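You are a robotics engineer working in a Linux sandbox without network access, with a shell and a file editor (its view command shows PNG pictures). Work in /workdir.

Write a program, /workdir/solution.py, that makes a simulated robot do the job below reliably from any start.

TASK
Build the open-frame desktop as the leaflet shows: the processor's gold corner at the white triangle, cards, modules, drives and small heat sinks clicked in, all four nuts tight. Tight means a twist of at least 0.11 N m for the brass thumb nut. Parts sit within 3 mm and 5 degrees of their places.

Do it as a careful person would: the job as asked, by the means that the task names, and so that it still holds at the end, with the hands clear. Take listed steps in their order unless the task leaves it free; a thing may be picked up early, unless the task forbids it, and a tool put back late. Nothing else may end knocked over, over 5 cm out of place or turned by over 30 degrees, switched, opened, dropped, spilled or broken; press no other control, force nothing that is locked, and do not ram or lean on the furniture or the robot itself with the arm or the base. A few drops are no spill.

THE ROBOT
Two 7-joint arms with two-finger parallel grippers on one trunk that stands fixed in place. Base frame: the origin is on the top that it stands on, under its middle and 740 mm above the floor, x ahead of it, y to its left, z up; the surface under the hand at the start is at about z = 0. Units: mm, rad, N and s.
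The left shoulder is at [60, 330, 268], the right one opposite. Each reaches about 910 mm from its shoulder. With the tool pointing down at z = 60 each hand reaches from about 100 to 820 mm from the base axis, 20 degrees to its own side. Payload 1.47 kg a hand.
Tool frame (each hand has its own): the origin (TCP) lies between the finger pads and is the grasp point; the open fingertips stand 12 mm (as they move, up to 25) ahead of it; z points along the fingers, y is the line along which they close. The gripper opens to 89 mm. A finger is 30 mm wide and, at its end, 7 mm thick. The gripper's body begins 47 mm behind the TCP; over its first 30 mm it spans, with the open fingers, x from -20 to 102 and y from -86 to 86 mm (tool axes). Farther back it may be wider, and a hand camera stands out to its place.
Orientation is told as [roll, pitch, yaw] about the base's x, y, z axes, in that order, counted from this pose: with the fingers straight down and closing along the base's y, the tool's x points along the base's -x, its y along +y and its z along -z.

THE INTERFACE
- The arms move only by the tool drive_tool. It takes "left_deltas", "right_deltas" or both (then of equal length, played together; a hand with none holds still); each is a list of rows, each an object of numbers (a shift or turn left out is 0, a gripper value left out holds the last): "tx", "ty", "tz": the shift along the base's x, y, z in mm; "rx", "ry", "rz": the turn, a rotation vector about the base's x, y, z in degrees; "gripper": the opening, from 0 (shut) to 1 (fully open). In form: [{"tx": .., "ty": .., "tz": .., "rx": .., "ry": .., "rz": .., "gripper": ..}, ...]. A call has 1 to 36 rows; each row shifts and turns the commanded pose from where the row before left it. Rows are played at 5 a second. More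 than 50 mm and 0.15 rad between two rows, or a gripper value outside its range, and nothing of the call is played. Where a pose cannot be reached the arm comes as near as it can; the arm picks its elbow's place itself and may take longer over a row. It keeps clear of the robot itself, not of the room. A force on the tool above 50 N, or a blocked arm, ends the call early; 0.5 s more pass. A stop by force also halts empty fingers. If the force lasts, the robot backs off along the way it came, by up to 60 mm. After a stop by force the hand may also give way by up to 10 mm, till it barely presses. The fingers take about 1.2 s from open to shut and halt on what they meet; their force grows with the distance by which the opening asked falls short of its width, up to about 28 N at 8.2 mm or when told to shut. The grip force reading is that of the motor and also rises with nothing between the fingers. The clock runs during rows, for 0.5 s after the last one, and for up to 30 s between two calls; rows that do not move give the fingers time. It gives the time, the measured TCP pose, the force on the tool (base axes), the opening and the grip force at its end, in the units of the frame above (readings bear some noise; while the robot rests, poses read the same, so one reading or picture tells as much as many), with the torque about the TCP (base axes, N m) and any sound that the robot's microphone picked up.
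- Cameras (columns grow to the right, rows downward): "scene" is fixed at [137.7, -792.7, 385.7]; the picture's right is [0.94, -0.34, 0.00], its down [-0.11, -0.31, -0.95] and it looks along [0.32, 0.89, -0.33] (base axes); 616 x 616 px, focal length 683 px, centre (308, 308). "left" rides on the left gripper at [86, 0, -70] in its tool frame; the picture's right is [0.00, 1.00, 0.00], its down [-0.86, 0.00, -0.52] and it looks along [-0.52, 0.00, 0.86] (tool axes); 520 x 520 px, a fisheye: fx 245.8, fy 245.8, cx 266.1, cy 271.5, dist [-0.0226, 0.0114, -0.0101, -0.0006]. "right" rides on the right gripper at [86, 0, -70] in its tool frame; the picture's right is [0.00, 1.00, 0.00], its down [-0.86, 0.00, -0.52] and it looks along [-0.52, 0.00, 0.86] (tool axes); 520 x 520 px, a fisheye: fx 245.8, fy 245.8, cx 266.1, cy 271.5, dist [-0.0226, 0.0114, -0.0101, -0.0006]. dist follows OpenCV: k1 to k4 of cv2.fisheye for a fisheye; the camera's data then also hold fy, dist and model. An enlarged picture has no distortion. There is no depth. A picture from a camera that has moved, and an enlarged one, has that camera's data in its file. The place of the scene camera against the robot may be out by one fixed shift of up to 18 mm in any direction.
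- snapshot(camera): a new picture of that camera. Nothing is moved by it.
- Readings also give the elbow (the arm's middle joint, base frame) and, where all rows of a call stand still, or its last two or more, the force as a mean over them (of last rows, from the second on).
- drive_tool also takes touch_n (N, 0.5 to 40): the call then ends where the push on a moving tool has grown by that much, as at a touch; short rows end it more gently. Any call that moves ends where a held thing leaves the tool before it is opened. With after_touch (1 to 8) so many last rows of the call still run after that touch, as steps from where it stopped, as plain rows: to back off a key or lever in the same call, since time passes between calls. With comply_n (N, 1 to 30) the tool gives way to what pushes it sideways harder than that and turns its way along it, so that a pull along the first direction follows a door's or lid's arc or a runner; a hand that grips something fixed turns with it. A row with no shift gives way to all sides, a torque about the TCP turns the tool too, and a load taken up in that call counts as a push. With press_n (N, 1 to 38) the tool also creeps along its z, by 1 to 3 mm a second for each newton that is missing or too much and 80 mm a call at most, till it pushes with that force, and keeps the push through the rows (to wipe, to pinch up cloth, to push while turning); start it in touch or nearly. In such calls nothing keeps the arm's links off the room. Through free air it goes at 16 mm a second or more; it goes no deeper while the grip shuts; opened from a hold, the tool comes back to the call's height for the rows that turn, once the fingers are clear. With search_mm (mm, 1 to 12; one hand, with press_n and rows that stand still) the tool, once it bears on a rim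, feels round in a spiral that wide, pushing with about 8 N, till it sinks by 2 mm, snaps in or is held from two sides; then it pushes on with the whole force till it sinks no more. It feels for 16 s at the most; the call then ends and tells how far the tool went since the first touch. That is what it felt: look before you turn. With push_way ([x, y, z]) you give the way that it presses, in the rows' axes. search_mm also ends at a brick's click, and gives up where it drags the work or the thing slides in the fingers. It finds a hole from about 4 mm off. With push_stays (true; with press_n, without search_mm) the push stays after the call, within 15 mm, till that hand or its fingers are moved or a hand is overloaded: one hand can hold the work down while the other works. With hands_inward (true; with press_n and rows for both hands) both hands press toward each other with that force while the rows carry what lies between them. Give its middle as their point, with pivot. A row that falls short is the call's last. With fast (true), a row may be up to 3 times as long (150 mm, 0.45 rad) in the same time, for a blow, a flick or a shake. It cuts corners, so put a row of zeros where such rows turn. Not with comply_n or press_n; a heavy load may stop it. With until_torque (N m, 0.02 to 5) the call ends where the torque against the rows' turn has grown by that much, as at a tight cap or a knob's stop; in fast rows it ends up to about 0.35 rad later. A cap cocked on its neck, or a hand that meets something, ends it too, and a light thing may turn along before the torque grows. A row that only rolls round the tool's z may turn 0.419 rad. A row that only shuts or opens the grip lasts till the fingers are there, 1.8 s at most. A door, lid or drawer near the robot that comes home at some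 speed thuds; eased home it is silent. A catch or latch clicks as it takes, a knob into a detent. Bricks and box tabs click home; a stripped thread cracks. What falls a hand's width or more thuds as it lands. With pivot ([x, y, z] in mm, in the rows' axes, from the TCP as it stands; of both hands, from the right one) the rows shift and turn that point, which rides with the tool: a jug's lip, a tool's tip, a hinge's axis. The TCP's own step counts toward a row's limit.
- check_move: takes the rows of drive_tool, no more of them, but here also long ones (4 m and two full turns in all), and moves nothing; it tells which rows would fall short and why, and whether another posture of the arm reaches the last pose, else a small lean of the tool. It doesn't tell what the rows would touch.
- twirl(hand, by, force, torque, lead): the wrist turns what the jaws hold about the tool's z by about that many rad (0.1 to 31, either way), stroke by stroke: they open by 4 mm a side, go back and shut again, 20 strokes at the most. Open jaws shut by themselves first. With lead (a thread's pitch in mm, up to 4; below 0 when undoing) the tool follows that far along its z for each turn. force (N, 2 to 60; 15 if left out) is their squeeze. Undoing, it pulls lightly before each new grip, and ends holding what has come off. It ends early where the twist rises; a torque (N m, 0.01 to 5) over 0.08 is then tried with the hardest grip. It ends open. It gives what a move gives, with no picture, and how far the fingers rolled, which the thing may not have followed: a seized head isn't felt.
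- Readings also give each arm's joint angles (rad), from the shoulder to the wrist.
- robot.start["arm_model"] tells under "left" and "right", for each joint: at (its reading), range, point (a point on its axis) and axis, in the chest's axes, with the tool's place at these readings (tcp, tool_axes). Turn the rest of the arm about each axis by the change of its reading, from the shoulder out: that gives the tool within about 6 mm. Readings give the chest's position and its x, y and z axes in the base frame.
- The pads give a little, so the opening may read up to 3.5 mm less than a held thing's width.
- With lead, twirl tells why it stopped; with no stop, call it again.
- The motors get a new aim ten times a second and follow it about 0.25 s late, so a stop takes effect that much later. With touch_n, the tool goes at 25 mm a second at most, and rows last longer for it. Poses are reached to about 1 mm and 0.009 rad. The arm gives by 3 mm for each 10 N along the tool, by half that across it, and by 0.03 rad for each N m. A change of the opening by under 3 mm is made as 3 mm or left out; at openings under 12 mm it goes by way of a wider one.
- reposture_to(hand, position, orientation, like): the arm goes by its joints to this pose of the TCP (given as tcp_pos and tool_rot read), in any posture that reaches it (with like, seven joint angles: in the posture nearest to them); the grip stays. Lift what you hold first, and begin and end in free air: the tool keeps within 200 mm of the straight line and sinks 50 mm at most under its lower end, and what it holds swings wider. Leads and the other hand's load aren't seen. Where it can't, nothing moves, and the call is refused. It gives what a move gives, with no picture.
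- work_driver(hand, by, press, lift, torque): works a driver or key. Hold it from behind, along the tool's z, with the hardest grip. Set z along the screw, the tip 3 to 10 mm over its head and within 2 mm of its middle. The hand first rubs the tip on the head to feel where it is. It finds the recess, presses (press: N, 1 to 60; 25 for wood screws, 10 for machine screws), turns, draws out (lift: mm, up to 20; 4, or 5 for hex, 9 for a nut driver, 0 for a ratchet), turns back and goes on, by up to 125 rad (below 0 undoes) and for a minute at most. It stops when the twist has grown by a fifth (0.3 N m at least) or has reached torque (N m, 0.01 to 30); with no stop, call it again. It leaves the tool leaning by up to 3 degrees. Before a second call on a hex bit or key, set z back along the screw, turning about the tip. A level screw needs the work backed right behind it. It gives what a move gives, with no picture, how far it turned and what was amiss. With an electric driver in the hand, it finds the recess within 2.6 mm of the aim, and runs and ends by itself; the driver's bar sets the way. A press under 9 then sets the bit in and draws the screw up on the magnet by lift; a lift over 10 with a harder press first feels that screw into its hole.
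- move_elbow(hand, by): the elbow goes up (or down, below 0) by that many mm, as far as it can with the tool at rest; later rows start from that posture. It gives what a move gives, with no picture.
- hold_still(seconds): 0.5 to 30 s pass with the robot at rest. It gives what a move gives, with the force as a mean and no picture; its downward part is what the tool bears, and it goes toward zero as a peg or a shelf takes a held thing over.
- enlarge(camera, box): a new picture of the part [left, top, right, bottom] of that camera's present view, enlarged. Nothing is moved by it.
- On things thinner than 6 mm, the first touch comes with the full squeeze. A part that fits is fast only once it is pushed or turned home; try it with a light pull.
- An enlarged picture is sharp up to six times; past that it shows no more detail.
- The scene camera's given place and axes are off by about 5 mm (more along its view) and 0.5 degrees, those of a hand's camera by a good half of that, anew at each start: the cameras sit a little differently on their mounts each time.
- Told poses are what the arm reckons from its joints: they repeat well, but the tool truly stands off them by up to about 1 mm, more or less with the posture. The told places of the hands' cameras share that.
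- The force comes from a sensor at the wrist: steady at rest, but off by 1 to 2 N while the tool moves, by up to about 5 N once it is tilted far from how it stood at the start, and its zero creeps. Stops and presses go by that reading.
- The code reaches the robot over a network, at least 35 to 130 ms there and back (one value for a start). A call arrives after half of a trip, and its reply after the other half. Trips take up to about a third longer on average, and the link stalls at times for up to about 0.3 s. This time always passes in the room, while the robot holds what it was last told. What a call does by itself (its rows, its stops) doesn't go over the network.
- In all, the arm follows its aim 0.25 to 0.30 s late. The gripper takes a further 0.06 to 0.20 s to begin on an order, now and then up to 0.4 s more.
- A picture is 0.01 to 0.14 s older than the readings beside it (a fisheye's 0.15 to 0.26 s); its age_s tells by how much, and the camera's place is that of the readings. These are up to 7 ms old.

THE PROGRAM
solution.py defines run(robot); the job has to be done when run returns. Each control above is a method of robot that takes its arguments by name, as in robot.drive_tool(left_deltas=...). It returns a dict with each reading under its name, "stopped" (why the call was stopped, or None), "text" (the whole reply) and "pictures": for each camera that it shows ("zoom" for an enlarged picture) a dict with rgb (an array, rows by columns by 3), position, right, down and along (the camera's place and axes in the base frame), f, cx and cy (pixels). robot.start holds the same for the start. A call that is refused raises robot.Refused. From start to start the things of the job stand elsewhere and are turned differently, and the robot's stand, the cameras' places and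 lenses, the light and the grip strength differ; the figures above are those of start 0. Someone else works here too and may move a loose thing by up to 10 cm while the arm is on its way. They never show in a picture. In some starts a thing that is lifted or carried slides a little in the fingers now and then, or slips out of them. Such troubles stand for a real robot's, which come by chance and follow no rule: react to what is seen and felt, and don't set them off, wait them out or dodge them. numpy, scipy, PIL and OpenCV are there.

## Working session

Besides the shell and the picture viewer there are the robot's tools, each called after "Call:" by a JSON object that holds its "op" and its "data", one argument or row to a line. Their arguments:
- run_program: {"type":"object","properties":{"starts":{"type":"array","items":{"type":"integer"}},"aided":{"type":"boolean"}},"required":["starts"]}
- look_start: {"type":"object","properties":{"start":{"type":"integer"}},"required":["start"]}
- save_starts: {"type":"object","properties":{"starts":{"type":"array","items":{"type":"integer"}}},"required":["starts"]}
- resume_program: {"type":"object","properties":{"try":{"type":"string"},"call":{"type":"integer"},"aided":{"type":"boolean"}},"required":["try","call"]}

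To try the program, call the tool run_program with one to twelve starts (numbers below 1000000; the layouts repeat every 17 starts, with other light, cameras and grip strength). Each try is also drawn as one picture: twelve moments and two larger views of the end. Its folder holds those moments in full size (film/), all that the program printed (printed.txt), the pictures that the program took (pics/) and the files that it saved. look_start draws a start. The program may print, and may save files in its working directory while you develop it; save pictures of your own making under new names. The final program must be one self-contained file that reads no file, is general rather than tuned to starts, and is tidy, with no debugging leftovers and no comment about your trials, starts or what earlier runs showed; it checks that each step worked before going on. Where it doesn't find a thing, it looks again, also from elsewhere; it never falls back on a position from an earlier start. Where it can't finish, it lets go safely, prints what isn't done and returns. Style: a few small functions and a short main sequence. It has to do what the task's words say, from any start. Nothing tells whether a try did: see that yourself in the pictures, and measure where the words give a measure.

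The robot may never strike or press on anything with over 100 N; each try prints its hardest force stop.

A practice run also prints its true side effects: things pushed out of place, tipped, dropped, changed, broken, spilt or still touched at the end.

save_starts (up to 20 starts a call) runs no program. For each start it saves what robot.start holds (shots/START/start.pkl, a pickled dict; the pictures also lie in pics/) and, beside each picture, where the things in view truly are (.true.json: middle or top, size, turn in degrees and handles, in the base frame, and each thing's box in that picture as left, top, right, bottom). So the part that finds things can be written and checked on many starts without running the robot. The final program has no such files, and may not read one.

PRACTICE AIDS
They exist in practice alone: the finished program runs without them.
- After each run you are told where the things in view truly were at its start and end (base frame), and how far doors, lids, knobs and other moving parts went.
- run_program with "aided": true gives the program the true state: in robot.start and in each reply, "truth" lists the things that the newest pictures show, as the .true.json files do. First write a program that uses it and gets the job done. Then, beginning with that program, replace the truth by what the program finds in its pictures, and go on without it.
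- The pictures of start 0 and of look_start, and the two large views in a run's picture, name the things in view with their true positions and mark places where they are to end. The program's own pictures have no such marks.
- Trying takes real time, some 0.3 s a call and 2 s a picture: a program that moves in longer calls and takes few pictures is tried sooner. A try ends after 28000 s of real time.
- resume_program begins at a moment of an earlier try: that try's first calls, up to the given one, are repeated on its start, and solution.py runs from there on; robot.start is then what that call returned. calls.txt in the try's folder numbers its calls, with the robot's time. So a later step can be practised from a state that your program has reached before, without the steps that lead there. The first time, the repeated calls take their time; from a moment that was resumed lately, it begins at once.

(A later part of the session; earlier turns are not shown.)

Call:
{"op": "run_program", "data": {
  "starts": [1,2,3,4,6,7,8,9],
  "aided": true
}}

```text
start 1: the program ran to its end; ended at 168 s after 140 calls; force stops 0; side effects: none; picture: runs/010_start1/film.png
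truly, at the start (base frame, mm): computer frame middle [380.0, 247.0, 40.0], turned -90.0 degrees; processor middle [441.0, -79.0, 20.0], turned -87.0 degrees; processor cooler middle [247.0, -5.0, 13.0], turned 91.0 degrees; cooler fan middle [91.0, -208.0, 8.0], turned 38.0 degrees; network card middle [381.0, 667.0, 8.0], turned 173.0 degrees; graphics card middle [478.0, 550.0, 8.0], turned 98.0 degrees; memory stick middle [345.0, 509.0, 26.0], turned -90.0 degrees; memory stick middle [345.0, 465.0, 26.0], turned -90.0 degrees; teal disk drive middle [534.0, -206.0, 61.0], turned -87.0 degrees; orange disk drive middle [489.0, -209.0, 61.0], turned -87.0 degrees; purple disk drive middle [444.0, -211.0, 61.0], turned -87.0 degrees; power module middle [515.0, -130.0, 29.0], turned -87.0 degrees; flash module middle [517.0, -85.0, 30.0], turned -87.0 degrees; coin cell middle [513.0, -40.0, 18.0], turned -87.0 degrees; chipset heat sink middle [285.0, -138.0, 7.0], turned -155.0 degrees; regulator heat sink middle [234.0, -248.0, 8.0], turned 177.0 degrees
truly, at the end (base frame, mm): computer frame middle [380.0, 247.0, 40.0], turned -90.0 degrees; processor middle [441.0, -79.0, 20.0], turned -87.0 degrees; processor cooler middle [247.0, -5.0, 13.0], turned 91.0 degrees; cooler fan middle [91.0, -208.0, 8.0], turned 38.0 degrees; network card middle [381.0, 667.0, 8.0], turned 173.0 degrees; graphics card middle [478.0, 550.0, 8.0], turned 98.0 degrees; memory stick middle [345.0, 509.0, 26.0], turned -90.0 degrees; memory stick middle [345.0, 465.0, 26.0], turned -90.0 degrees; teal disk drive middle [534.0, -206.0, 61.0], turned -87.0 degrees; orange disk drive middle [489.0, -209.0, 61.0], turned -87.0 degrees; purple disk drive middle [444.0, -211.0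, 61.0], turned -87.0 degrees; power module middle [515.0, -130.0, 29.0], turned -87.0 degrees; flash module middle [517.0, -85.0, 30.0], turned -87.0 degrees; coin cell middle [513.0, -40.0, 18.0], turned -87.0 degrees; chipset heat sink middle [285.0, -138.0, 7.0], turned -155.0 degrees; regulator heat sink middle [234.0, -248.0, 8.0], turned 177.0 degrees
real 136.28781986236572

start 2: the program ran to its end; ended at 166 s after 136 calls; force stops 0; side effects: none; picture: runs/010_start2/film.png
truly, at the start (base frame, mm): computer frame middle [375.0, 140.0, 40.0], turned -90.0 degrees; processor middle [449.0, -175.0, 20.0], turned -84.0 degrees; processor cooler middle [323.0, -92.0, 13.0], turned 160.0 degrees; cooler fan middle [309.0, -223.0, 8.0], turned -89.0 degrees; network card middle [256.0, 507.0, 44.0], turned -101.0 degrees; graphics card middle [353.0, 459.0, 11.0], turned 16.0 degrees; memory stick middle [224.0, 417.0, 26.0], turned -101.0 degrees; memory stick middle [216.0, 373.0, 26.0], turned -101.0 degrees; teal disk drive middle [548.0, -297.0, 61.0], turned -84.0 degrees; orange disk drive middle [503.0, -302.0, 61.0], turned -84.0 degrees; purple disk drive middle [459.0, -307.0, 61.0], turned -84.0 degrees; power module middle [525.0, -222.0, 29.0], turned -84.0 degrees; flash module middle [525.0, -177.0, 30.0], turned -84.0 degrees; coin cell middle [519.0, -133.0, 18.0], turned -84.0 degrees; chipset heat sink middle [117.0, -242.0, 7.0], turned -120.0 degrees; regulator heat sink middle [367.0, -346.0, 8.0], turned 148.0 degrees
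truly, at the end (base frame, mm): computer frame middle [375.0, 140.0, 40.0], turned -90.0 degrees; processor middle [449.0, -175.0, 20.0], turned -84.0 degrees; processor cooler middle [323.0, -92.0, 13.0], turned 160.0 degrees; cooler fan middle [309.0, -223.0, 8.0], turned -89.0 degrees; network card middle [256.0, 507.0, 44.0], turned -101.0 degrees; graphics card middle [353.0, 459.0, 11.0], turned 16.0 degrees; memory stick middle [224.0, 417.0, 26.0], turned -101.0 degrees; memory stick middle [216.0, 373.0, 26.0], turned -101.0 degrees; teal disk drive middle [548.0, -297.0, 61.0], turned -84.0 degrees; orange disk drive middle [503.0, -302.0, 61.0], turned -84.0 degrees; purple disk drive middle [459.0, -307.0, 61.0], turned -84.0 degrees; power module middle [525.0, -222.0, 29.0], turned -84.0 degrees; flash module middle [525.0, -177.0, 30.0], turned -84.0 degrees; coin cell middle [519.0, -133.0, 18.0], turned -84.0 degrees; chipset heat sink middle [117.0, -242.0, 7.0], turned -120.0 degrees; regulator heat sink middle [367.0, -346.0, 8.0], turned 148.0 degrees
real 135.06627440452576

start 3: the program ran to its end; ended at 158 s after 141 calls; force stops 0; side effects: none; picture: runs/010_start3/film.png
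truly, at the start (base frame, mm): computer frame middle [380.0, 85.0, 40.0], turned -89.0 degrees; processor middle [448.0, -238.0, 20.0], turned -78.0 degrees; processor cooler middle [298.0, -209.0, 13.0], turned 8.0 degrees; cooler fan middle [112.0, 38.0, 8.0], turned -106.0 degrees; network card middle [439.0, 491.0, 12.0], turned 1.0 degrees; graphics card middle [343.0, 407.0, 44.0], turned -90.0 degrees; memory stick middle [345.0, 359.0, 26.0], turned -90.0 degrees; memory stick middle [345.0, 315.0, 26.0], turned -90.0 degrees; teal disk drive middle [558.0, -350.0, 61.0], turned -78.0 degrees; orange disk drive middle [513.0, -360.0, 61.0], turned -78.0 degrees; purple disk drive middle [469.0, -369.0, 61.0], turned -78.0 degrees; power module middle [527.0, -278.0, 29.0], turned -78.0 degrees; flash module middle [523.0, -233.0, 30.0], turned -78.0 degrees; coin cell middle [513.0, -189.0, 18.0], turned -78.0 degrees; chipset heat sink middle [179.0, -300.0, 7.0], turned -160.0 degrees; regulator heat sink middle [349.0, -314.0, 8.0], turned -82.0 degrees
truly, at the end (base frame, mm): computer frame middle [380.0, 85.0, 40.0], turned -89.0 degrees; processor middle [448.0, -238.0, 20.0], turned -78.0 degrees; processor cooler middle [298.0, -209.0, 13.0], turned 8.0 degrees; cooler fan middle [112.0, 38.0, 8.0], turned -106.0 degrees; network card middle [439.0, 491.0, 12.0], turned 1.0 degrees; graphics card middle [343.0, 407.0, 44.0], turned -90.0 degrees; memory stick middle [345.0, 359.0, 26.0], turned -90.0 degrees; memory stick middle [345.0, 315.0, 26.0], turned -90.0 degrees; teal disk drive middle [558.0, -350.0, 61.0], turned -78.0 degrees; orange disk drive middle [513.0, -360.0, 61.0], turned -78.0 degrees; purple disk drive middle [469.0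, -369.0, 61.0], turned -78.0 degrees; power module middle [527.0, -278.0, 29.0], turned -78.0 degrees; flash module middle [523.0, -233.0, 30.0], turned -78.0 degrees; coin cell middle [513.0, -189.0, 18.0], turned -78.0 degrees; chipset heat sink middle [179.0, -300.0, 7.0], turned -160.0 degrees; regulator heat sink middle [349.0, -314.0, 8.0], turned -82.0 degrees
real 131.9409110546112

start 4: the program ran to its end; ended at 174 s after 142 calls; force stops 0; side effects: none; picture: runs/010_start4/film.png
truly, at the start (base frame, mm): computer frame middle [386.0, 118.0, 40.0], turned -91.0 degrees; processor middle [417.0, -183.0, 20.0], turned -94.0 degrees; processor cooler middle [136.0, 41.0, 13.0], turned -175.0 degrees; cooler fan middle [172.0, -99.0, 8.0], turned 141.0 degrees; network card middle [299.0, 528.0, 8.0], turned -73.0 degrees; graphics card middle [515.0, 454.0, 8.0], turned -86.0 degrees; memory stick middle [339.0, 385.0, 26.0], turned -87.0 degrees; memory stick middle [341.0, 341.0, 26.0], turned -87.0 degrees; teal disk drive middle [492.0, -321.0, 61.0], turned -94.0 degrees; orange disk drive middle [447.0, -317.0, 61.0], turned -94.0 degrees; purple disk drive middle [402.0, -314.0, 61.0], turned -94.0 degrees; power module middle [483.0, -243.0, 29.0], turned -94.0 degrees; flash module middle [491.0, -199.0, 30.0], turned -94.0 degrees; chipset heat sink middle [143.0, -206.0, 7.0], turned -128.0 degrees; regulator heat sink middle [217.0, -319.0, 11.0], turned -101.0 degrees; brass thumb nut middle [314.0, -86.0, 6.0], turned 30.0 degrees
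truly, at the end (base frame, mm): computer frame middle [386.0, 118.0, 40.0], turned -91.0 degrees; processor middle [417.0, -183.0, 20.0], turned -94.0 degrees; processor cooler middle [136.0, 41.0, 13.0], turned -175.0 degrees; cooler fan middle [172.0, -99.0, 8.0], turned 141.0 degrees; network card middle [299.0, 528.0, 8.0], turned -73.0 degrees; graphics card middle [515.0, 454.0, 8.0], turned -86.0 degrees; memory stick middle [339.0, 385.0, 26.0], turned -87.0 degrees; memory stick middle [341.0, 341.0, 26.0], turned -87.0 degrees; teal disk drive middle [492.0, -321.0, 61.0], turned -94.0 degrees; orange disk drive middle [447.0, -317.0, 61.0], turned -94.0 degrees; purple disk drive middle [402.0, -314.0, 61.0], turned -94.0 degrees; power module middle [483.0, -243.0, 29.0], turned -94.0 degrees; flash module middle [491.0, -199.0, 30.0], turned -94.0 degrees; coin cell middle [494.0, -154.0, 18.0], turned -94.0 degrees; chipset heat sink middle [143.0, -206.0, 7.0], turned -128.0 degrees; regulator heat sink middle [217.0, -319.0, 11.0], turned -101.0 degrees
real 141.19166040420532

start 6: the program ran to its end; ended at 151 s after 134 calls; force stops 0; side effects: none; picture: runs/010_start6/film.png
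truly, at the start (base frame, mm): computer frame middle [366.0, 136.0, 40.0], turned -89.0 degrees; processor middle [448.0, -164.0, 20.0], turned -97.0 degrees; processor cooler middle [268.0, -330.0, 13.0], turned -59.0 degrees; cooler fan middle [332.0, -161.0, 8.0], turned 46.0 degrees; network card middle [353.0, 560.0, 11.0], turned 98.0 degrees; graphics card middle [388.0, 491.0, 27.0], turned 134.0 degrees; memory stick middle [345.0, 409.0, 26.0], turned -90.0 degrees; memory stick middle [345.0, 365.0, 26.0], turned -90.0 degrees; teal disk drive middle [518.0, -305.0, 61.0], turned -97.0 degrees; orange disk drive middle [473.0, -300.0, 61.0], turned -97.0 degrees; purple disk drive middle [428.0, -295.0, 61.0], turned -97.0 degrees; power module middle [512.0, -227.0, 29.0], turned -97.0 degrees; flash module middle [522.0, -183.0, 30.0], turned -97.0 degrees; coin cell middle [526.0, -138.0, 18.0], turned -97.0 degrees; chipset heat sink middle [146.0, -203.0, 7.0], turned -136.0 degrees; regulator heat sink middle [342.0, -321.0, 8.0], turned 102.0 degrees
truly, at the end (base frame, mm): computer frame middle [366.0, 136.0, 40.0], turned -89.0 degrees; processor middle [448.0, -164.0, 20.0], turned -97.0 degrees; processor cooler middle [268.0, -330.0, 13.0], turned -59.0 degrees; cooler fan middle [332.0, -161.0, 8.0], turned 46.0 degrees; network card middle [353.0, 560.0, 11.0], turned 98.0 degrees; graphics card middle [388.0, 491.0, 27.0], turned 134.0 degrees; memory stick middle [345.0, 409.0, 26.0], turned -90.0 degrees; memory stick middle [345.0, 365.0, 26.0], turned -90.0 degrees; teal disk drive middle [518.0, -305.0, 61.0], turned -97.0 degrees; orange disk drive middle [473.0, -300.0, 61.0], turned -97.0 degrees; purple disk drive middle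 [428.0, -295.0, 61.0], turned -97.0 degrees; power module middle [512.0, -227.0, 29.0], turned -97.0 degrees; flash module middle [522.0, -183.0, 30.0], turned -97.0 degrees; coin cell middle [526.0, -138.0, 18.0], turned -97.0 degrees; chipset heat sink middle [146.0, -203.0, 7.0], turned -136.0 degrees; regulator heat sink middle [342.0, -321.0, 8.0], turned 102.0 degrees
real 129.0518307685852

start 7: the program ran to its end; ended at 169 s after 136 calls; force stops 0; side effects: none; picture: runs/010_start7/film.png
truly, at the start (base frame, mm): computer frame middle [328.0, 122.0, 40.0], turned -86.0 degrees; processor middle [365.0, -185.0, 20.0], turned -82.0 degrees; processor cooler middle [268.0, -265.0, 13.0], turned -93.0 degrees; cooler fan middle [48.0, -107.0, 8.0], turned 56.0 degrees; network card middle [267.0, 553.0, 12.0], turned 70.0 degrees; graphics card middle [406.0, 443.0, 11.0], turned -25.0 degrees; memory stick middle [295.0, 409.0, 26.0], turned -90.0 degrees; memory stick middle [295.0, 365.0, 26.0], turned -90.0 degrees; teal disk drive middle [467.0, -303.0, 61.0], turned -82.0 degrees; orange disk drive middle [423.0, -310.0, 61.0], turned -82.0 degrees; purple disk drive middle [378.0, -316.0, 61.0], turned -82.0 degrees; power module middle [550.0, -180.0, 7.0], turned 15.0 degrees; flash module middle [441.0, -184.0, 30.0], turned -82.0 degrees; coin cell middle [433.0, -140.0, 18.0], turned -82.0 degrees; chipset heat sink middle [122.0, -262.0, 7.0], turned -95.0 degrees; regulator heat sink middle [240.0, -344.0, 8.0], turned 104.0 degrees
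truly, at the end (base frame, mm): computer frame middle [328.0, 122.0, 40.0], turned -86.0 degrees; processor middle [365.0, -185.0, 20.0], turned -82.0 degrees; processor cooler middle [268.0, -265.0, 13.0], turned -93.0 degrees; cooler fan middle [48.0, -107.0, 8.0], turned 56.0 degrees; network card middle [267.0, 553.0, 12.0], turned 70.0 degrees; graphics card middle [406.0, 443.0, 11.0], turned -25.0 degrees; memory stick middle [295.0, 409.0, 26.0], turned -90.0 degrees; memory stick middle [295.0, 365.0, 26.0], turned -90.0 degrees; teal disk drive middle [467.0, -303.0, 61.0], turned -82.0 degrees; orange disk drive middle [423.0, -310.0, 61.0], turned -82.0 degrees; purple disk drive middle [378.0, -316.0, 61.0], turned -82.0 degrees; power module middle [550.0, -180.0, 7.0], turned 15.0 degrees; flash module middle [441.0, -184.0, 30.0], turned -82.0 degrees; coin cell middle [433.0, -140.0, 18.0], turned -82.0 degrees; chipset heat sink middle [122.0, -262.0, 7.0], turned -95.0 degrees; regulator heat sink middle [240.0, -344.0, 8.0], turned 104.0 degrees
real 136.2369737625122

start 8: the program ran to its end; ended at 180 s after 141 calls; force stops 0; side effects: none; picture: runs/010_start8/film.png
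truly, at the start (base frame, mm): computer frame middle [376.0, 218.0, 40.0], turned -93.0 degrees; processor middle [505.0, -57.0, 20.0], turned -101.0 degrees; processor cooler middle [128.0, -163.0, 13.0], turned -44.0 degrees; cooler fan middle [136.0, 76.0, 8.0], turned 162.0 degrees; network card middle [138.0, 582.0, 13.0], turned 118.0 degrees; graphics card middle [239.0, 561.0, 44.0], turned -62.0 degrees; memory stick middle [263.0, 520.0, 26.0], turned -62.0 degrees; memory stick middle [284.0, 481.0, 26.0], turned -62.0 degrees; teal disk drive middle [563.0, -203.0, 61.0], turned -101.0 degrees; orange disk drive middle [519.0, -195.0, 61.0], turned -101.0 degrees; purple disk drive middle [474.0, -186.0, 61.0], turned -101.0 degrees; power module middle [563.0, -125.0, 29.0], turned -101.0 degrees; flash module middle [577.0, -82.0, 30.0], turned -101.0 degrees; chipset heat sink middle [397.0, -201.0, 7.0], turned 23.0 degrees; regulator heat sink middle [268.0, -181.0, 8.0], turned 108.0 degrees; brass thumb nut middle [127.0, -10.0, 6.0], turned -107.0 degrees
truly, at the end (base frame, mm): computer frame middle [376.0, 218.0, 40.0], turned -93.0 degrees; processor middle [505.0, -57.0, 20.0], turned -101.0 degrees; processor cooler middle [128.0, -163.0, 13.0], turned -44.0 degrees; cooler fan middle [136.0, 76.0, 8.0], turned 162.0 degrees; network card middle [138.0, 582.0, 13.0], turned 118.0 degrees; graphics card middle [239.0, 561.0, 44.0], turned -62.0 degrees; memory stick middle [263.0, 520.0, 26.0], turned -62.0 degrees; memory stick middle [284.0, 481.0, 26.0], turned -62.0 degrees; teal disk drive middle [563.0, -203.0, 61.0], turned -101.0 degrees; orange disk drive middle [519.0, -195.0, 61.0], turned -101.0 degrees; purple disk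 drive middle [474.0, -186.0, 61.0], turned -101.0 degrees; power module middle [563.0, -125.0, 29.0], turned -101.0 degrees; flash module middle [577.0, -82.0, 30.0], turned -101.0 degrees; coin cell middle [584.0, -37.0, 18.0], turned -101.0 degrees; chipset heat sink middle [397.0, -201.0, 7.0], turned 23.0 degrees; regulator heat sink middle [268.0, -181.0, 8.0], turned 108.0 degrees
real 144.22118973731995

start 9: the program ran to its end; ended at 142 s after 132 calls; force stops 0; side effects: none; picture: runs/010_start9/film.png
truly, at the start (base frame, mm): computer frame middle [329.0, 121.0, 40.0], turned -83.0 degrees; processor middle [430.0, -145.0, 20.0], turned -90.0 degrees; processor cooler middle [114.0, -135.0, 13.0], turned 9.0 degrees; cooler fan middle [239.0, -125.0, 8.0], turned -82.0 degrees; network card middle [386.0, 515.0, 19.0], turned -55.0 degrees; graphics card middle [383.0, 450.0, 44.0], turned -88.0 degrees; memory stick middle [387.0, 402.0, 26.0], turned -87.0 degrees; memory stick middle [389.0, 359.0, 26.0], turned -87.0 degrees; teal disk drive middle [515.0, -277.0, 61.0], turned -90.0 degrees; orange disk drive middle [470.0, -277.0, 61.0], turned -90.0 degrees; purple disk drive middle [425.0, -277.0, 61.0], turned -90.0 degrees; power module middle [589.0, -184.0, 7.0], turned 4.0 degrees; flash module middle [505.0, -155.0, 30.0], turned -90.0 degrees; coin cell middle [504.0, -110.0, 18.0], turned -90.0 degrees; chipset heat sink middle [251.0, -304.0, 7.0], turned -73.0 degrees; regulator heat sink middle [316.0, -333.0, 8.0], turned 78.0 degrees
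truly, at the end (base frame, mm): computer frame middle [329.0, 121.0, 40.0], turned -83.0 degrees; processor middle [430.0, -145.0, 20.0], turned -90.0 degrees; processor cooler middle [114.0, -135.0, 13.0], turned 9.0 degrees; cooler fan middle [239.0, -125.0, 8.0], turned -82.0 degrees; network card middle [386.0, 515.0, 19.0], turned -55.0 degrees; graphics card middle [383.0, 450.0, 44.0], turned -88.0 degrees; memory stick middle [387.0, 402.0, 26.0], turned -87.0 degrees; memory stick middle [389.0, 359.0, 26.0], turned -87.0 degrees; teal disk drive middle [515.0, -277.0, 61.0], turned -90.0 degrees; orange disk drive middle [470.0, -277.0, 61.0], turned -90.0 degrees; purple disk drive middle [425.0, -277.0, 61.0], turned -90.0 degrees; power module middle [589.0, -184.0, 7.0], turned 4.0 degrees; flash module middle [505.0, -155.0, 30.0], turned -90.0 degrees; coin cell middle [504.0, -110.0, 18.0], turned -90.0 degrees; chipset heat sink middle [251.0, -304.0, 7.0], turned -73.0 degrees; regulator heat sink middle [316.0, -333.0, 8.0], turned 78.0 degrees
('power module', (589.0, -184.0, 7.0)) the right camera has no view of [ 589. -184.    7.]
real 121.47997736930847
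```

```bash
cd /workdir; for d in runs/010_start*; do mv $d/log.pkl data/s${d##*start}.pkl; done; ls data
```

```text
s0.pkl
s1.pkl
s10.pkl
s2.pkl
s3.pkl
s4.pkl
s6.pkl
s7.pkl
s8.pkl
s9.pkl
```

```bash
cd /workdir; ls; ls src data runs; wc -l src/* *.py; cat build.py util.py
```

```text
__pycache__
ba.py
ba0.0.pkl
ba0.5.pkl
build.py
core.py
data
exp.py
kin0.py
lib0.py
pics
runs
shots
solution.py
src
start0
t.py
tab.py
util.py
v
data:
s0.pkl
s1.pkl
s10.pkl
s2.pkl
s3.pkl
s4.pkl
s6.pkl
s7.pkl
s8.pkl
s9.pkl

runs:
002_start1
003_start0
004_start0
005_start0
006_start0
007_start0
008_start1
009_start0
009_start10
010_start1
010_start2
010_start3
010_start4
010_start6
010_start7
010_start8
010_start9

src:
a_geometry.py
c_vision.py
d_arm.py
e_robot.py
  133 src/a_geometry.py
   35 src/c_vision.py
  101 src/d_arm.py
  135 src/e_robot.py
   51 ba.py
    6 build.py
  410 core.py
   42 exp.py
   35 kin0.py
   33 lib0.py
  454 solution.py
   17 t.py
   10 tab.py
   41 util.py
 1503 total
import glob,sys
parts=[open(f).read().strip('\n') for f in sorted(glob.glob('/workdir/src/[a-y]_*.py'))]
core='\n\n\n'.join(parts)+'\n'
open('/workdir/core.py','w').write(core)
if len(sys.argv)>1:
    open('/workdir/solution.py','w').write(core+''.join('\n\n'+open(f).read() for f in sys.argv[1:] if f!='final'))
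import json,glob,numpy as np,cv2
def load(p):
    p=p.replace('.png','').replace('.json','')
    d=json.load(open(p+'.json')); d={k:(np.array(v) if isinstance(v,list) else v) for k,v in d.items()}
    d['rgb']=cv2.imread(p+'.png')[:,:,::-1].copy(); return d
def save(p,im): cv2.imwrite(p,np.ascontiguousarray(im[:,:,::-1]) if im.ndim==3 else im)
def project(c,P):
    P=np.asarray(P,float); R=np.array([c['right'],c['down'],c['along']]); q=(P-c['position'])@R.T
    if c.get('model')=='fisheye':
        r=np.hypot(q[...,0],q[...,1]); th=np.arctan2(r,q[...,2]); k=c['dist']
        td=th*(1+k[0]*th**2+k[1]*th**4+k[2]*th**6+k[3]*th**8); s=td/np.maximum(r,1e-9)
        return np.stack([c['cx']+c['f']*s*q[...,0],c['cy']+c['fy']*s*q[...,1]],-1)
    z=np.where(q[...,2]>1e-6,q[...,2],1e-6)
    return np.stack([c['cx']+c['f']*q[...,0]/z,c['cy']+c['f']*q[...,1]/z],-1)
def tile(ims,n):
    h=max(i.shape[0] for i in ims); w=max(i.shape[1] for i in ims)
    o=np.zeros((h*((len(ims)+n-1)//n),w*n,3),np.uint8)
    for k,i in enumerate(ims):
        if i.ndim==2: i=np.dstack([i]*3)
        o[k//n*h:k//n*h+i.shape[0],k%n*w:k%n*w+i.shape[1]]=i
    return o
def grid(im,x0,x1,y0,y1,s,step,flip=True):
    im=im.copy()
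    for x in range(int(np.ceil(x0/step))*step,int(x1),step):
        u=int(round((x-x0)*s)); im[::5,u]=(255,0,0); cv2.putText(im,str(x),(u+1,10),0,.38,(255,255,0))
    for y in range(int(np.floor(y0/step)+1)*step,int(y1)+1,step):
        v=min(int(round((y1-y)*s)),len(im)-1); im[v,::5]=(255,0,0); cv2.putText(im,str(y),(0,v-1),0,.38,(255,255,0))
    return im
def plane(c,T,axes,at,x0,x1,y0,y1,s):
    V,U=np.meshgrid(np.arange(y1,y0,-1/s),np.arange(x0,x1,1/s),indexing='ij'); P=np.full(U.shape+(3,),float(at)); P[...,axes[0]]=U; P[...,axes[1]]=V
    P=P@T[:3,:3].T+T[:3,3]; uv=project(c,P).astype(np.float32)
    return cv2.remap(c['rgb'],uv[...,0],uv[...,1],cv2.INTER_CUBIC),uv,P
def gam(im,g=.6): return (255*(im/255)**g).astype(np.uint8)
def draw_boxes(im,c,B,col=(255,0,0),k=1):
    import itertools
    S=np.array(list(itertools.product((-1,1),repeat=3))); g=np.random.default_rng(0).normal(size=(150,3)); g/=np.linalg.norm(g,axis=1)[:,None]
    for T,h,r in zip(B.poses,B.half,B.radius):
        P=((S*h)@T[:3,:3].T+T[:3,3])[:,None]+g*r
        if ((P-c['position'])@c['along']).min()<30: continue
        uv=project(c,P.reshape(-1,3))*k
        cv2.polylines(im,[cv2.convexHull(uv.astype(np.int32))],True,col,1)
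```

```bash
cd /workdir; cat src/a_geometry.py src/c_vision.py src/d_arm.py
```

```text
"""Builds the open-frame desktop with two arms, their hand cameras and a box model of every part.

Units are mm, rad and N. Poses are 4 x 4 matrices, often stacked; "a_in_b" is the pose of a in the axes of b.
"""
import itertools
from dataclasses import dataclass, field

import cv2
import numpy as np
from scipy.optimize import least_squares
from scipy.spatial.transform import Rotation

RNG = np.random.default_rng(0)
X, Y, Z = np.eye(3)
DEG = np.pi / 180


class Trouble(Exception):
    """A step that did not work."""


# ---------------------------------------------------------------- geometry

def unit(v):
    return v / np.maximum(np.linalg.norm(v, axis=-1, keepdims=True), 1e-9)


def pose(shift=(0, 0, 0), turn=(0, 0, 0)):
    """Pose from a shift and a rotation vector."""
    shift, turn = np.broadcast_arrays(np.asarray(shift, float), np.asarray(turn, float))
    out = np.zeros(shift.shape[:-1] + (4, 4))
    out[..., :3, :3] = Rotation.from_rotvec(turn.reshape(-1, 3).copy()).as_matrix().reshape(shift.shape + (3,))
    out[..., :3, 3], out[..., 3, 3] = shift, 1
    return out


def pose_of_axes(origin, x, y, z):
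    return np.vstack([np.column_stack([x, y, z, origin]), [0, 0, 0, 1]]).astype(float)


def inv(poses):
    return np.linalg.inv(poses)


def turn_of(poses):
    return Rotation.from_matrix(poses[..., :3, :3].reshape(-1, 3, 3)).as_rotvec().reshape(poses.shape[:-2] + (3,))


def turned(poses, vectors):
    return vectors @ np.swapaxes(poses[..., :3, :3], -1, -2)


def placed(poses, points):
    return turned(poses, points) + (poses[..., None, :3, 3] if np.ndim(points) > 1 else poses[..., :3, 3])


def nudged(poses, steps):
    """Poses shifted along and turned about the outer axes, each about its own origin."""
    out = pose(turn=steps[..., 3:]) @ poses
    out[..., :3, 3] = poses[..., :3, 3] + steps[..., :3]
    return out


def step_between(start, goal):
    """The step by which nudged takes start to goal."""
    return np.concatenate([goal[..., :3, 3] - start[..., :3, 3], turn_of(goal @ inv(start))], -1)


def raised(poses, height):
    return pose(height * Z) @ poses


def backed(tools, distance):
    return tools @ pose(-distance * Z)


@dataclass
class Boxes:
    """Rounded boxes: the poses of their middles (..., n, 4, 4), half sizes (n, 3) and rounding radii (n)."""
    poses: np.ndarray
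    half: np.ndarray
    radius: np.ndarray

    @staticmethod
    def of(rows):
        """From rows of x0, x1, y0, y1, z0, z1 and, if wanted, a radius that is added all round."""
        rows = np.array([tuple(row) + (0,) * (7 - len(row)) for row in rows], float).reshape(-1, 7)
        low, high = rows[:, 0:6:2], rows[:, 1:6:2]
        return Boxes(pose((low + high) / 2), np.abs(high - low) / 2, rows[:, 6])

    def at(self, poses):
        return Boxes(poses[..., None, :, :] @ self.poses, self.half, self.radius)

    def __add__(self, other):
        stack = np.broadcast_shapes(self.poses.shape[:-3], other.poses.shape[:-3])
        poses = [np.broadcast_to(b.poses, stack + b.poses.shape[-3:]) for b in (self, other)]
        return Boxes(np.concatenate(poses, -3), np.vstack([self.half, other.half]), np.r_[self.radius, other.radius])

    def __getitem__(self, which):
        return Boxes(self.poses[..., which, :, :], self.half[which], self.radius[which])

    def extent(self):
        return np.einsum("...nij,nj->...ni", np.abs(self.poses[..., :3, :3]), self.half) + self.radius[:, None]

    def clearance(self, other, limit=30.0):
        """The least gap to the other boxes, up to limit, for each set in the stack; below 0 they overlap."""
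        stack = np.broadcast_shapes(self.poses.shape[:-3], other.poses.shape[:-3])
        a, b, a_extent, b_extent = (np.broadcast_to(v, stack + v.shape[-n:]).reshape((-1,) + v.shape[-n:]) for v, n in
                                    ((self.poses, 3), (other.poses, 3), (self.extent(), 2), (other.extent(), 2)))
        near = True
        for k in range(3):
            near = near & (np.abs(a[:, :, None, k, 3] - b[:, None, :, k, 3])
                           < a_extent[:, :, None, k] + b_extent[:, None, :, k] + limit)
        s, i, j = np.nonzero(near)
        gaps = np.full(len(a), float(limit))
        np.minimum.at(gaps, s, box_gap(a[s, i], self.half[i], b[s, j], other.half[j]) - self.radius[i] - other.radius[j])
        return gaps.reshape(stack)


def box_gap(a, a_half, b, b_half):
    """The widest gap between paired boxes along their separating axes."""
    b_axes = np.swapaxes(b[:, :3, :3], 1, 2) @ a[:, :3, :3]
    offset = np.einsum("ni,nij->nj", b[:, :3, 3] - a[:, :3, 3], a[:, :3, :3])
    a_axes = np.broadcast_to(np.eye(3), b_axes.shape)
    near_b = offset
    for _ in range(2):
        near_a = np.clip(near_b, -a_half, a_half)
        along_b = np.clip(np.einsum("nij,nj->ni", b_axes, near_a - offset), -b_half, b_half)
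        near_b = offset + np.einsum("ni,nij->nj", along_b, b_axes)
    crossed = np.cross(a_axes[:, :, None], b_axes[:, None]).reshape(-1, 9, 3)
    axes = unit(np.concatenate([a_axes, b_axes, crossed, (near_b - near_a)[:, None]], 1) + 1e-7)
    reach = np.abs(axes) @ a_half[..., None] + np.abs(axes @ np.swapaxes(b_axes, 1, 2)) @ b_half[..., None]
    return (np.abs(axes @ offset[..., None]) - reach)[..., 0].max(1, initial=-np.inf)
# ---------------------------------------------------------------- pictures

CAMERA_IN_TOOL = pose((86, 0, -70), -31.1 * DEG * Y) @ pose(turn=np.pi / 2 * Z)


class View:
    """A picture with the pose of its camera."""

    def __init__(self, picture, mount=None):
        self.rgb, self.mount = picture["rgb"], np.eye(4) if mount is None else mount
        self.lens = {key: picture[key] for key in ("f", "cx", "cy", "dist") if key in picture}
        told = pose_of_axes(*(picture[key] for key in ("position", "right", "down", "along")))
        self.told = pose(told[:3, 3], turn_of(told))

    @property
    def camera(self):
        return self.told @ self.mount

    def pixels(self, points):
        return pixels_of(self.lens, placed(inv(self.camera), points))

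    def colours_at(self, points):
        pixels = self.pixels(points).astype(np.float32)
        return cv2.remap(self.rgb, pixels[..., 0], pixels[..., 1], cv2.INTER_LINEAR).astype(float)


def pixels_of(lens, points):
    """Where points, given in a camera's axes, show in its picture."""
    if "dist" in lens:
        off_axis = np.linalg.norm(points[..., :2], axis=-1, keepdims=True)
        angle = np.arctan2(off_axis, points[..., 2:])
        flat = unit(points[..., :2]) * angle * np.polyval(np.r_[lens["dist"][::-1], 1], angle ** 2)
    else:
        flat = points[..., :2] / np.maximum(points[..., 2:], 1e-3)
    return flat * lens["f"] + [lens["cx"] - 0.5, lens["cy"] - 0.5]
# ---------------------------------------------------------------- the arms

OPEN = 89.0
TOOL_DOWN = pose(turn=np.pi * Y)
# The right arm's links when it stands straight up, from its foot: the joint that carries each, and its box.
LINKS = [(0, (0, 0, 0, 0, -50, 270, 50)), (0, (-20, 20, -20, 20, -35, -30, 44)), (1, (-15, 15, -15, 85, 253, 283, 38)),
         (2, (-20, 20, 85, 95, 243, 392, 28)), (2, (-10, 10, -10, 85, 355, 390, 32)), (3, (0, 0, 0, 10, 400, 520, 44)),
         (3, (25, 70, -85, 45, 540, 578, 32)), (4, (-40, 45, -85, -80, 575, 665, 32)),
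         (4, (-37, -13, -80, 12, 645, 665, 32)), (4, (-25, -25, 0, 0, 660, 770, 44)),
         (5, (-43, -7, -65, -50, 815, 922, 24)), (6, (-110, -13, -35, 33, 892, 915, 30)),
         (6, (-101, -101, 0, 0, 895, 985, 41)), (6, (-70, -70, 0, 0, 930, 940, 40))]
PALM = [(-5, 5, -33, 33, -100, -67, 20), (-7, 7, -22, 22, -125, -110, 30), (-58, -28, -18, 18, -131, -84),
        (0, 0, -20, 20, -165, -160, 38), (74, 102, -13, 13, -100, -62), (35, 80, -4, 4, -130, -90)]
TRUNK = [(0, 0, 0, 0, 0, 80, 48), (-110, 35, -15, 15, 110, 135, 15), (-70, -70, 0, 0, 100, 700, 30)]


def fingertip(gap):
    """How far the fingertips stand ahead of the TCP."""
    return np.sqrt(55 ** 2 - (gap / 2 - 9) ** 2) - 30


def finger_rows(gap):
    y, tip = gap / 2, fingertip(gap)
    rows = [(-15, 15, y, y + 7, tip - 40, tip), (-9, 9, y + 7, y + 14, tip - 45, tip - 11),
            (-15, 15, min(y + 3, 14), y + 18, -60, tip - 54), (-15, 15, y + 3, y + 18, tip - 54, tip - 40),
            (-10, 10, y + 14, y + 33, tip - 72, tip - 50), (-8, 8, y + 25, y + 52 - gap / 9, -95, tip - 62)]
    return [(x0, x1, side * y0, side * y1, z0, z1) for x0, x1, y0, y1, z0, z1 in rows for side in (1, -1)]


def hand_boxes(gap):
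    return Boxes.of(finger_rows(gap) + PALM)


def downward(position, yaw):
    return pose(position, np.multiply.outer(yaw, Z)) @ TOOL_DOWN


class Kinematics:
    """One arm's joints and links, for stacks of joint angles."""

    def __init__(self, start, side):
        model = start["arm_model"][side]
        chest = pose_of_axes(start["chest position"], *start["chest axes"])
        self.limits = np.array(model["range"]).T
        self.points, self.axes = placed(chest, np.array(model["point"])), turned(chest, unit(np.array(model["axis"])))
        self.zero, self.tcp = np.array(model["at"]), chest @ pose_of_axes(model["tcp"], *model["tool_axes"])
        self.foot = self.points[0] * [1, 1, 0]
        self.carriers = [joint for joint, _ in LINKS]
        self.links = Boxes.of(row for _, row in LINKS)
        self.links.poses[:, 1, 3] *= self.axes[0, 2].round()
        self.links = self.links.at(pose(self.foot))
        self.links.poses = inv(self.frames(np.zeros(7))[self.carriers]) @ self.links.poses

    def frames(self, joints):
        """How the foot and each of the seven links have moved."""
        moves = pose(turn=(joints - self.zero)[..., None] * self.axes)
        moves[..., :3, 3] = self.points - np.einsum("...nij,nj->...ni", moves[..., :3, :3], self.points)
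        frames = [np.broadcast_to(np.eye(4), moves.shape[:-3] + (4, 4))]
        for joint in range(7):
            frames.append(frames[-1] @ moves[..., joint, :, :])
        return np.stack(frames, -3)

    def tool(self, joints):
        return self.frames(joints)[..., 7, :, :] @ self.tcp

    def link_boxes(self, joints):
        return Boxes(self.frames(joints)[..., self.carriers, :, :] @ self.links.poses, self.links.half, self.links.radius)

    def solve(self, tools, joints, swivel=None, rounds=25):
        """Joint angles for the tool poses, from a first guess, and whether they reach them."""
        joints = np.array(np.broadcast_to(joints, tools.shape[:-2] + (7,)))
        weights = np.r_[np.full(3, 1 / 300), 1, 1, 1]
        for turn in range(rounds + 1):
            frames = self.frames(joints)
            tool = frames[..., 7, :, :] @ self.tcp
            error = step_between(tool, tools) * weights
            if turn == rounds:
                break
            axes = np.einsum("...nij,nj->...ni", frames[..., :7, :3, :3], self.axes)
            points = np.einsum("...nij,nj->...ni", frames[..., :7, :3, :3], self.points) + frames[..., :7, :3, 3]
            rates = np.concatenate([np.cross(axes, tool[..., None, :3, 3] - points), axes], -1) * weights
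            inverse = rates @ inv(np.swapaxes(rates, -1, -2) @ rates + 2e-4 * np.eye(6))
            wish = np.zeros_like(joints)
            if swivel is not None and turn < rounds - 4:
                wish[..., 2] = 0.7 * (swivel - joints[..., 2])
            step = wish + (inverse @ (error[..., None] - np.swapaxes(rates, -1, -2) @ wish[..., None]))[..., 0]
            joints = joints + step / np.maximum(1, np.abs(step[..., :6]).max(-1, keepdims=True) / 0.5)
            joints[..., :6] = np.clip(joints[..., :6], self.limits[0, :6] + 0.06, self.limits[1, :6] - 0.06)
        if swivel is not None:
            joints[..., 6] = (joints[..., 6] + np.pi) % (2 * np.pi) - np.pi
        inside = (np.abs(joints[..., 6]) < self.limits[1, 6] - 0.1) & (joints[..., 3] > 0.4)
        return joints, inside & (np.abs(error).max(-1) < 1e-3)

    def guess(self, tools, swivel, twist):
        """A first guess of the joint angles, with the elbow up."""
        wrist = backed(tools, 240)[..., :3, 3] - self.foot
        bearing = np.arctan2(wrist[..., 1], wrist[..., 0]) * self.axes[0, 2]
        joints = np.tile([0, 0, swivel, 1.9, twist, 1.2, 0], bearing.shape + (1,))
        joints[..., 0] = bearing - swivel
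        joints[..., 6] = turn_of(inv(self.tool(joints)) @ tools)[..., 2] * (self.axes[6] @ self.tcp[:3, 2]).round()
        return joints
```

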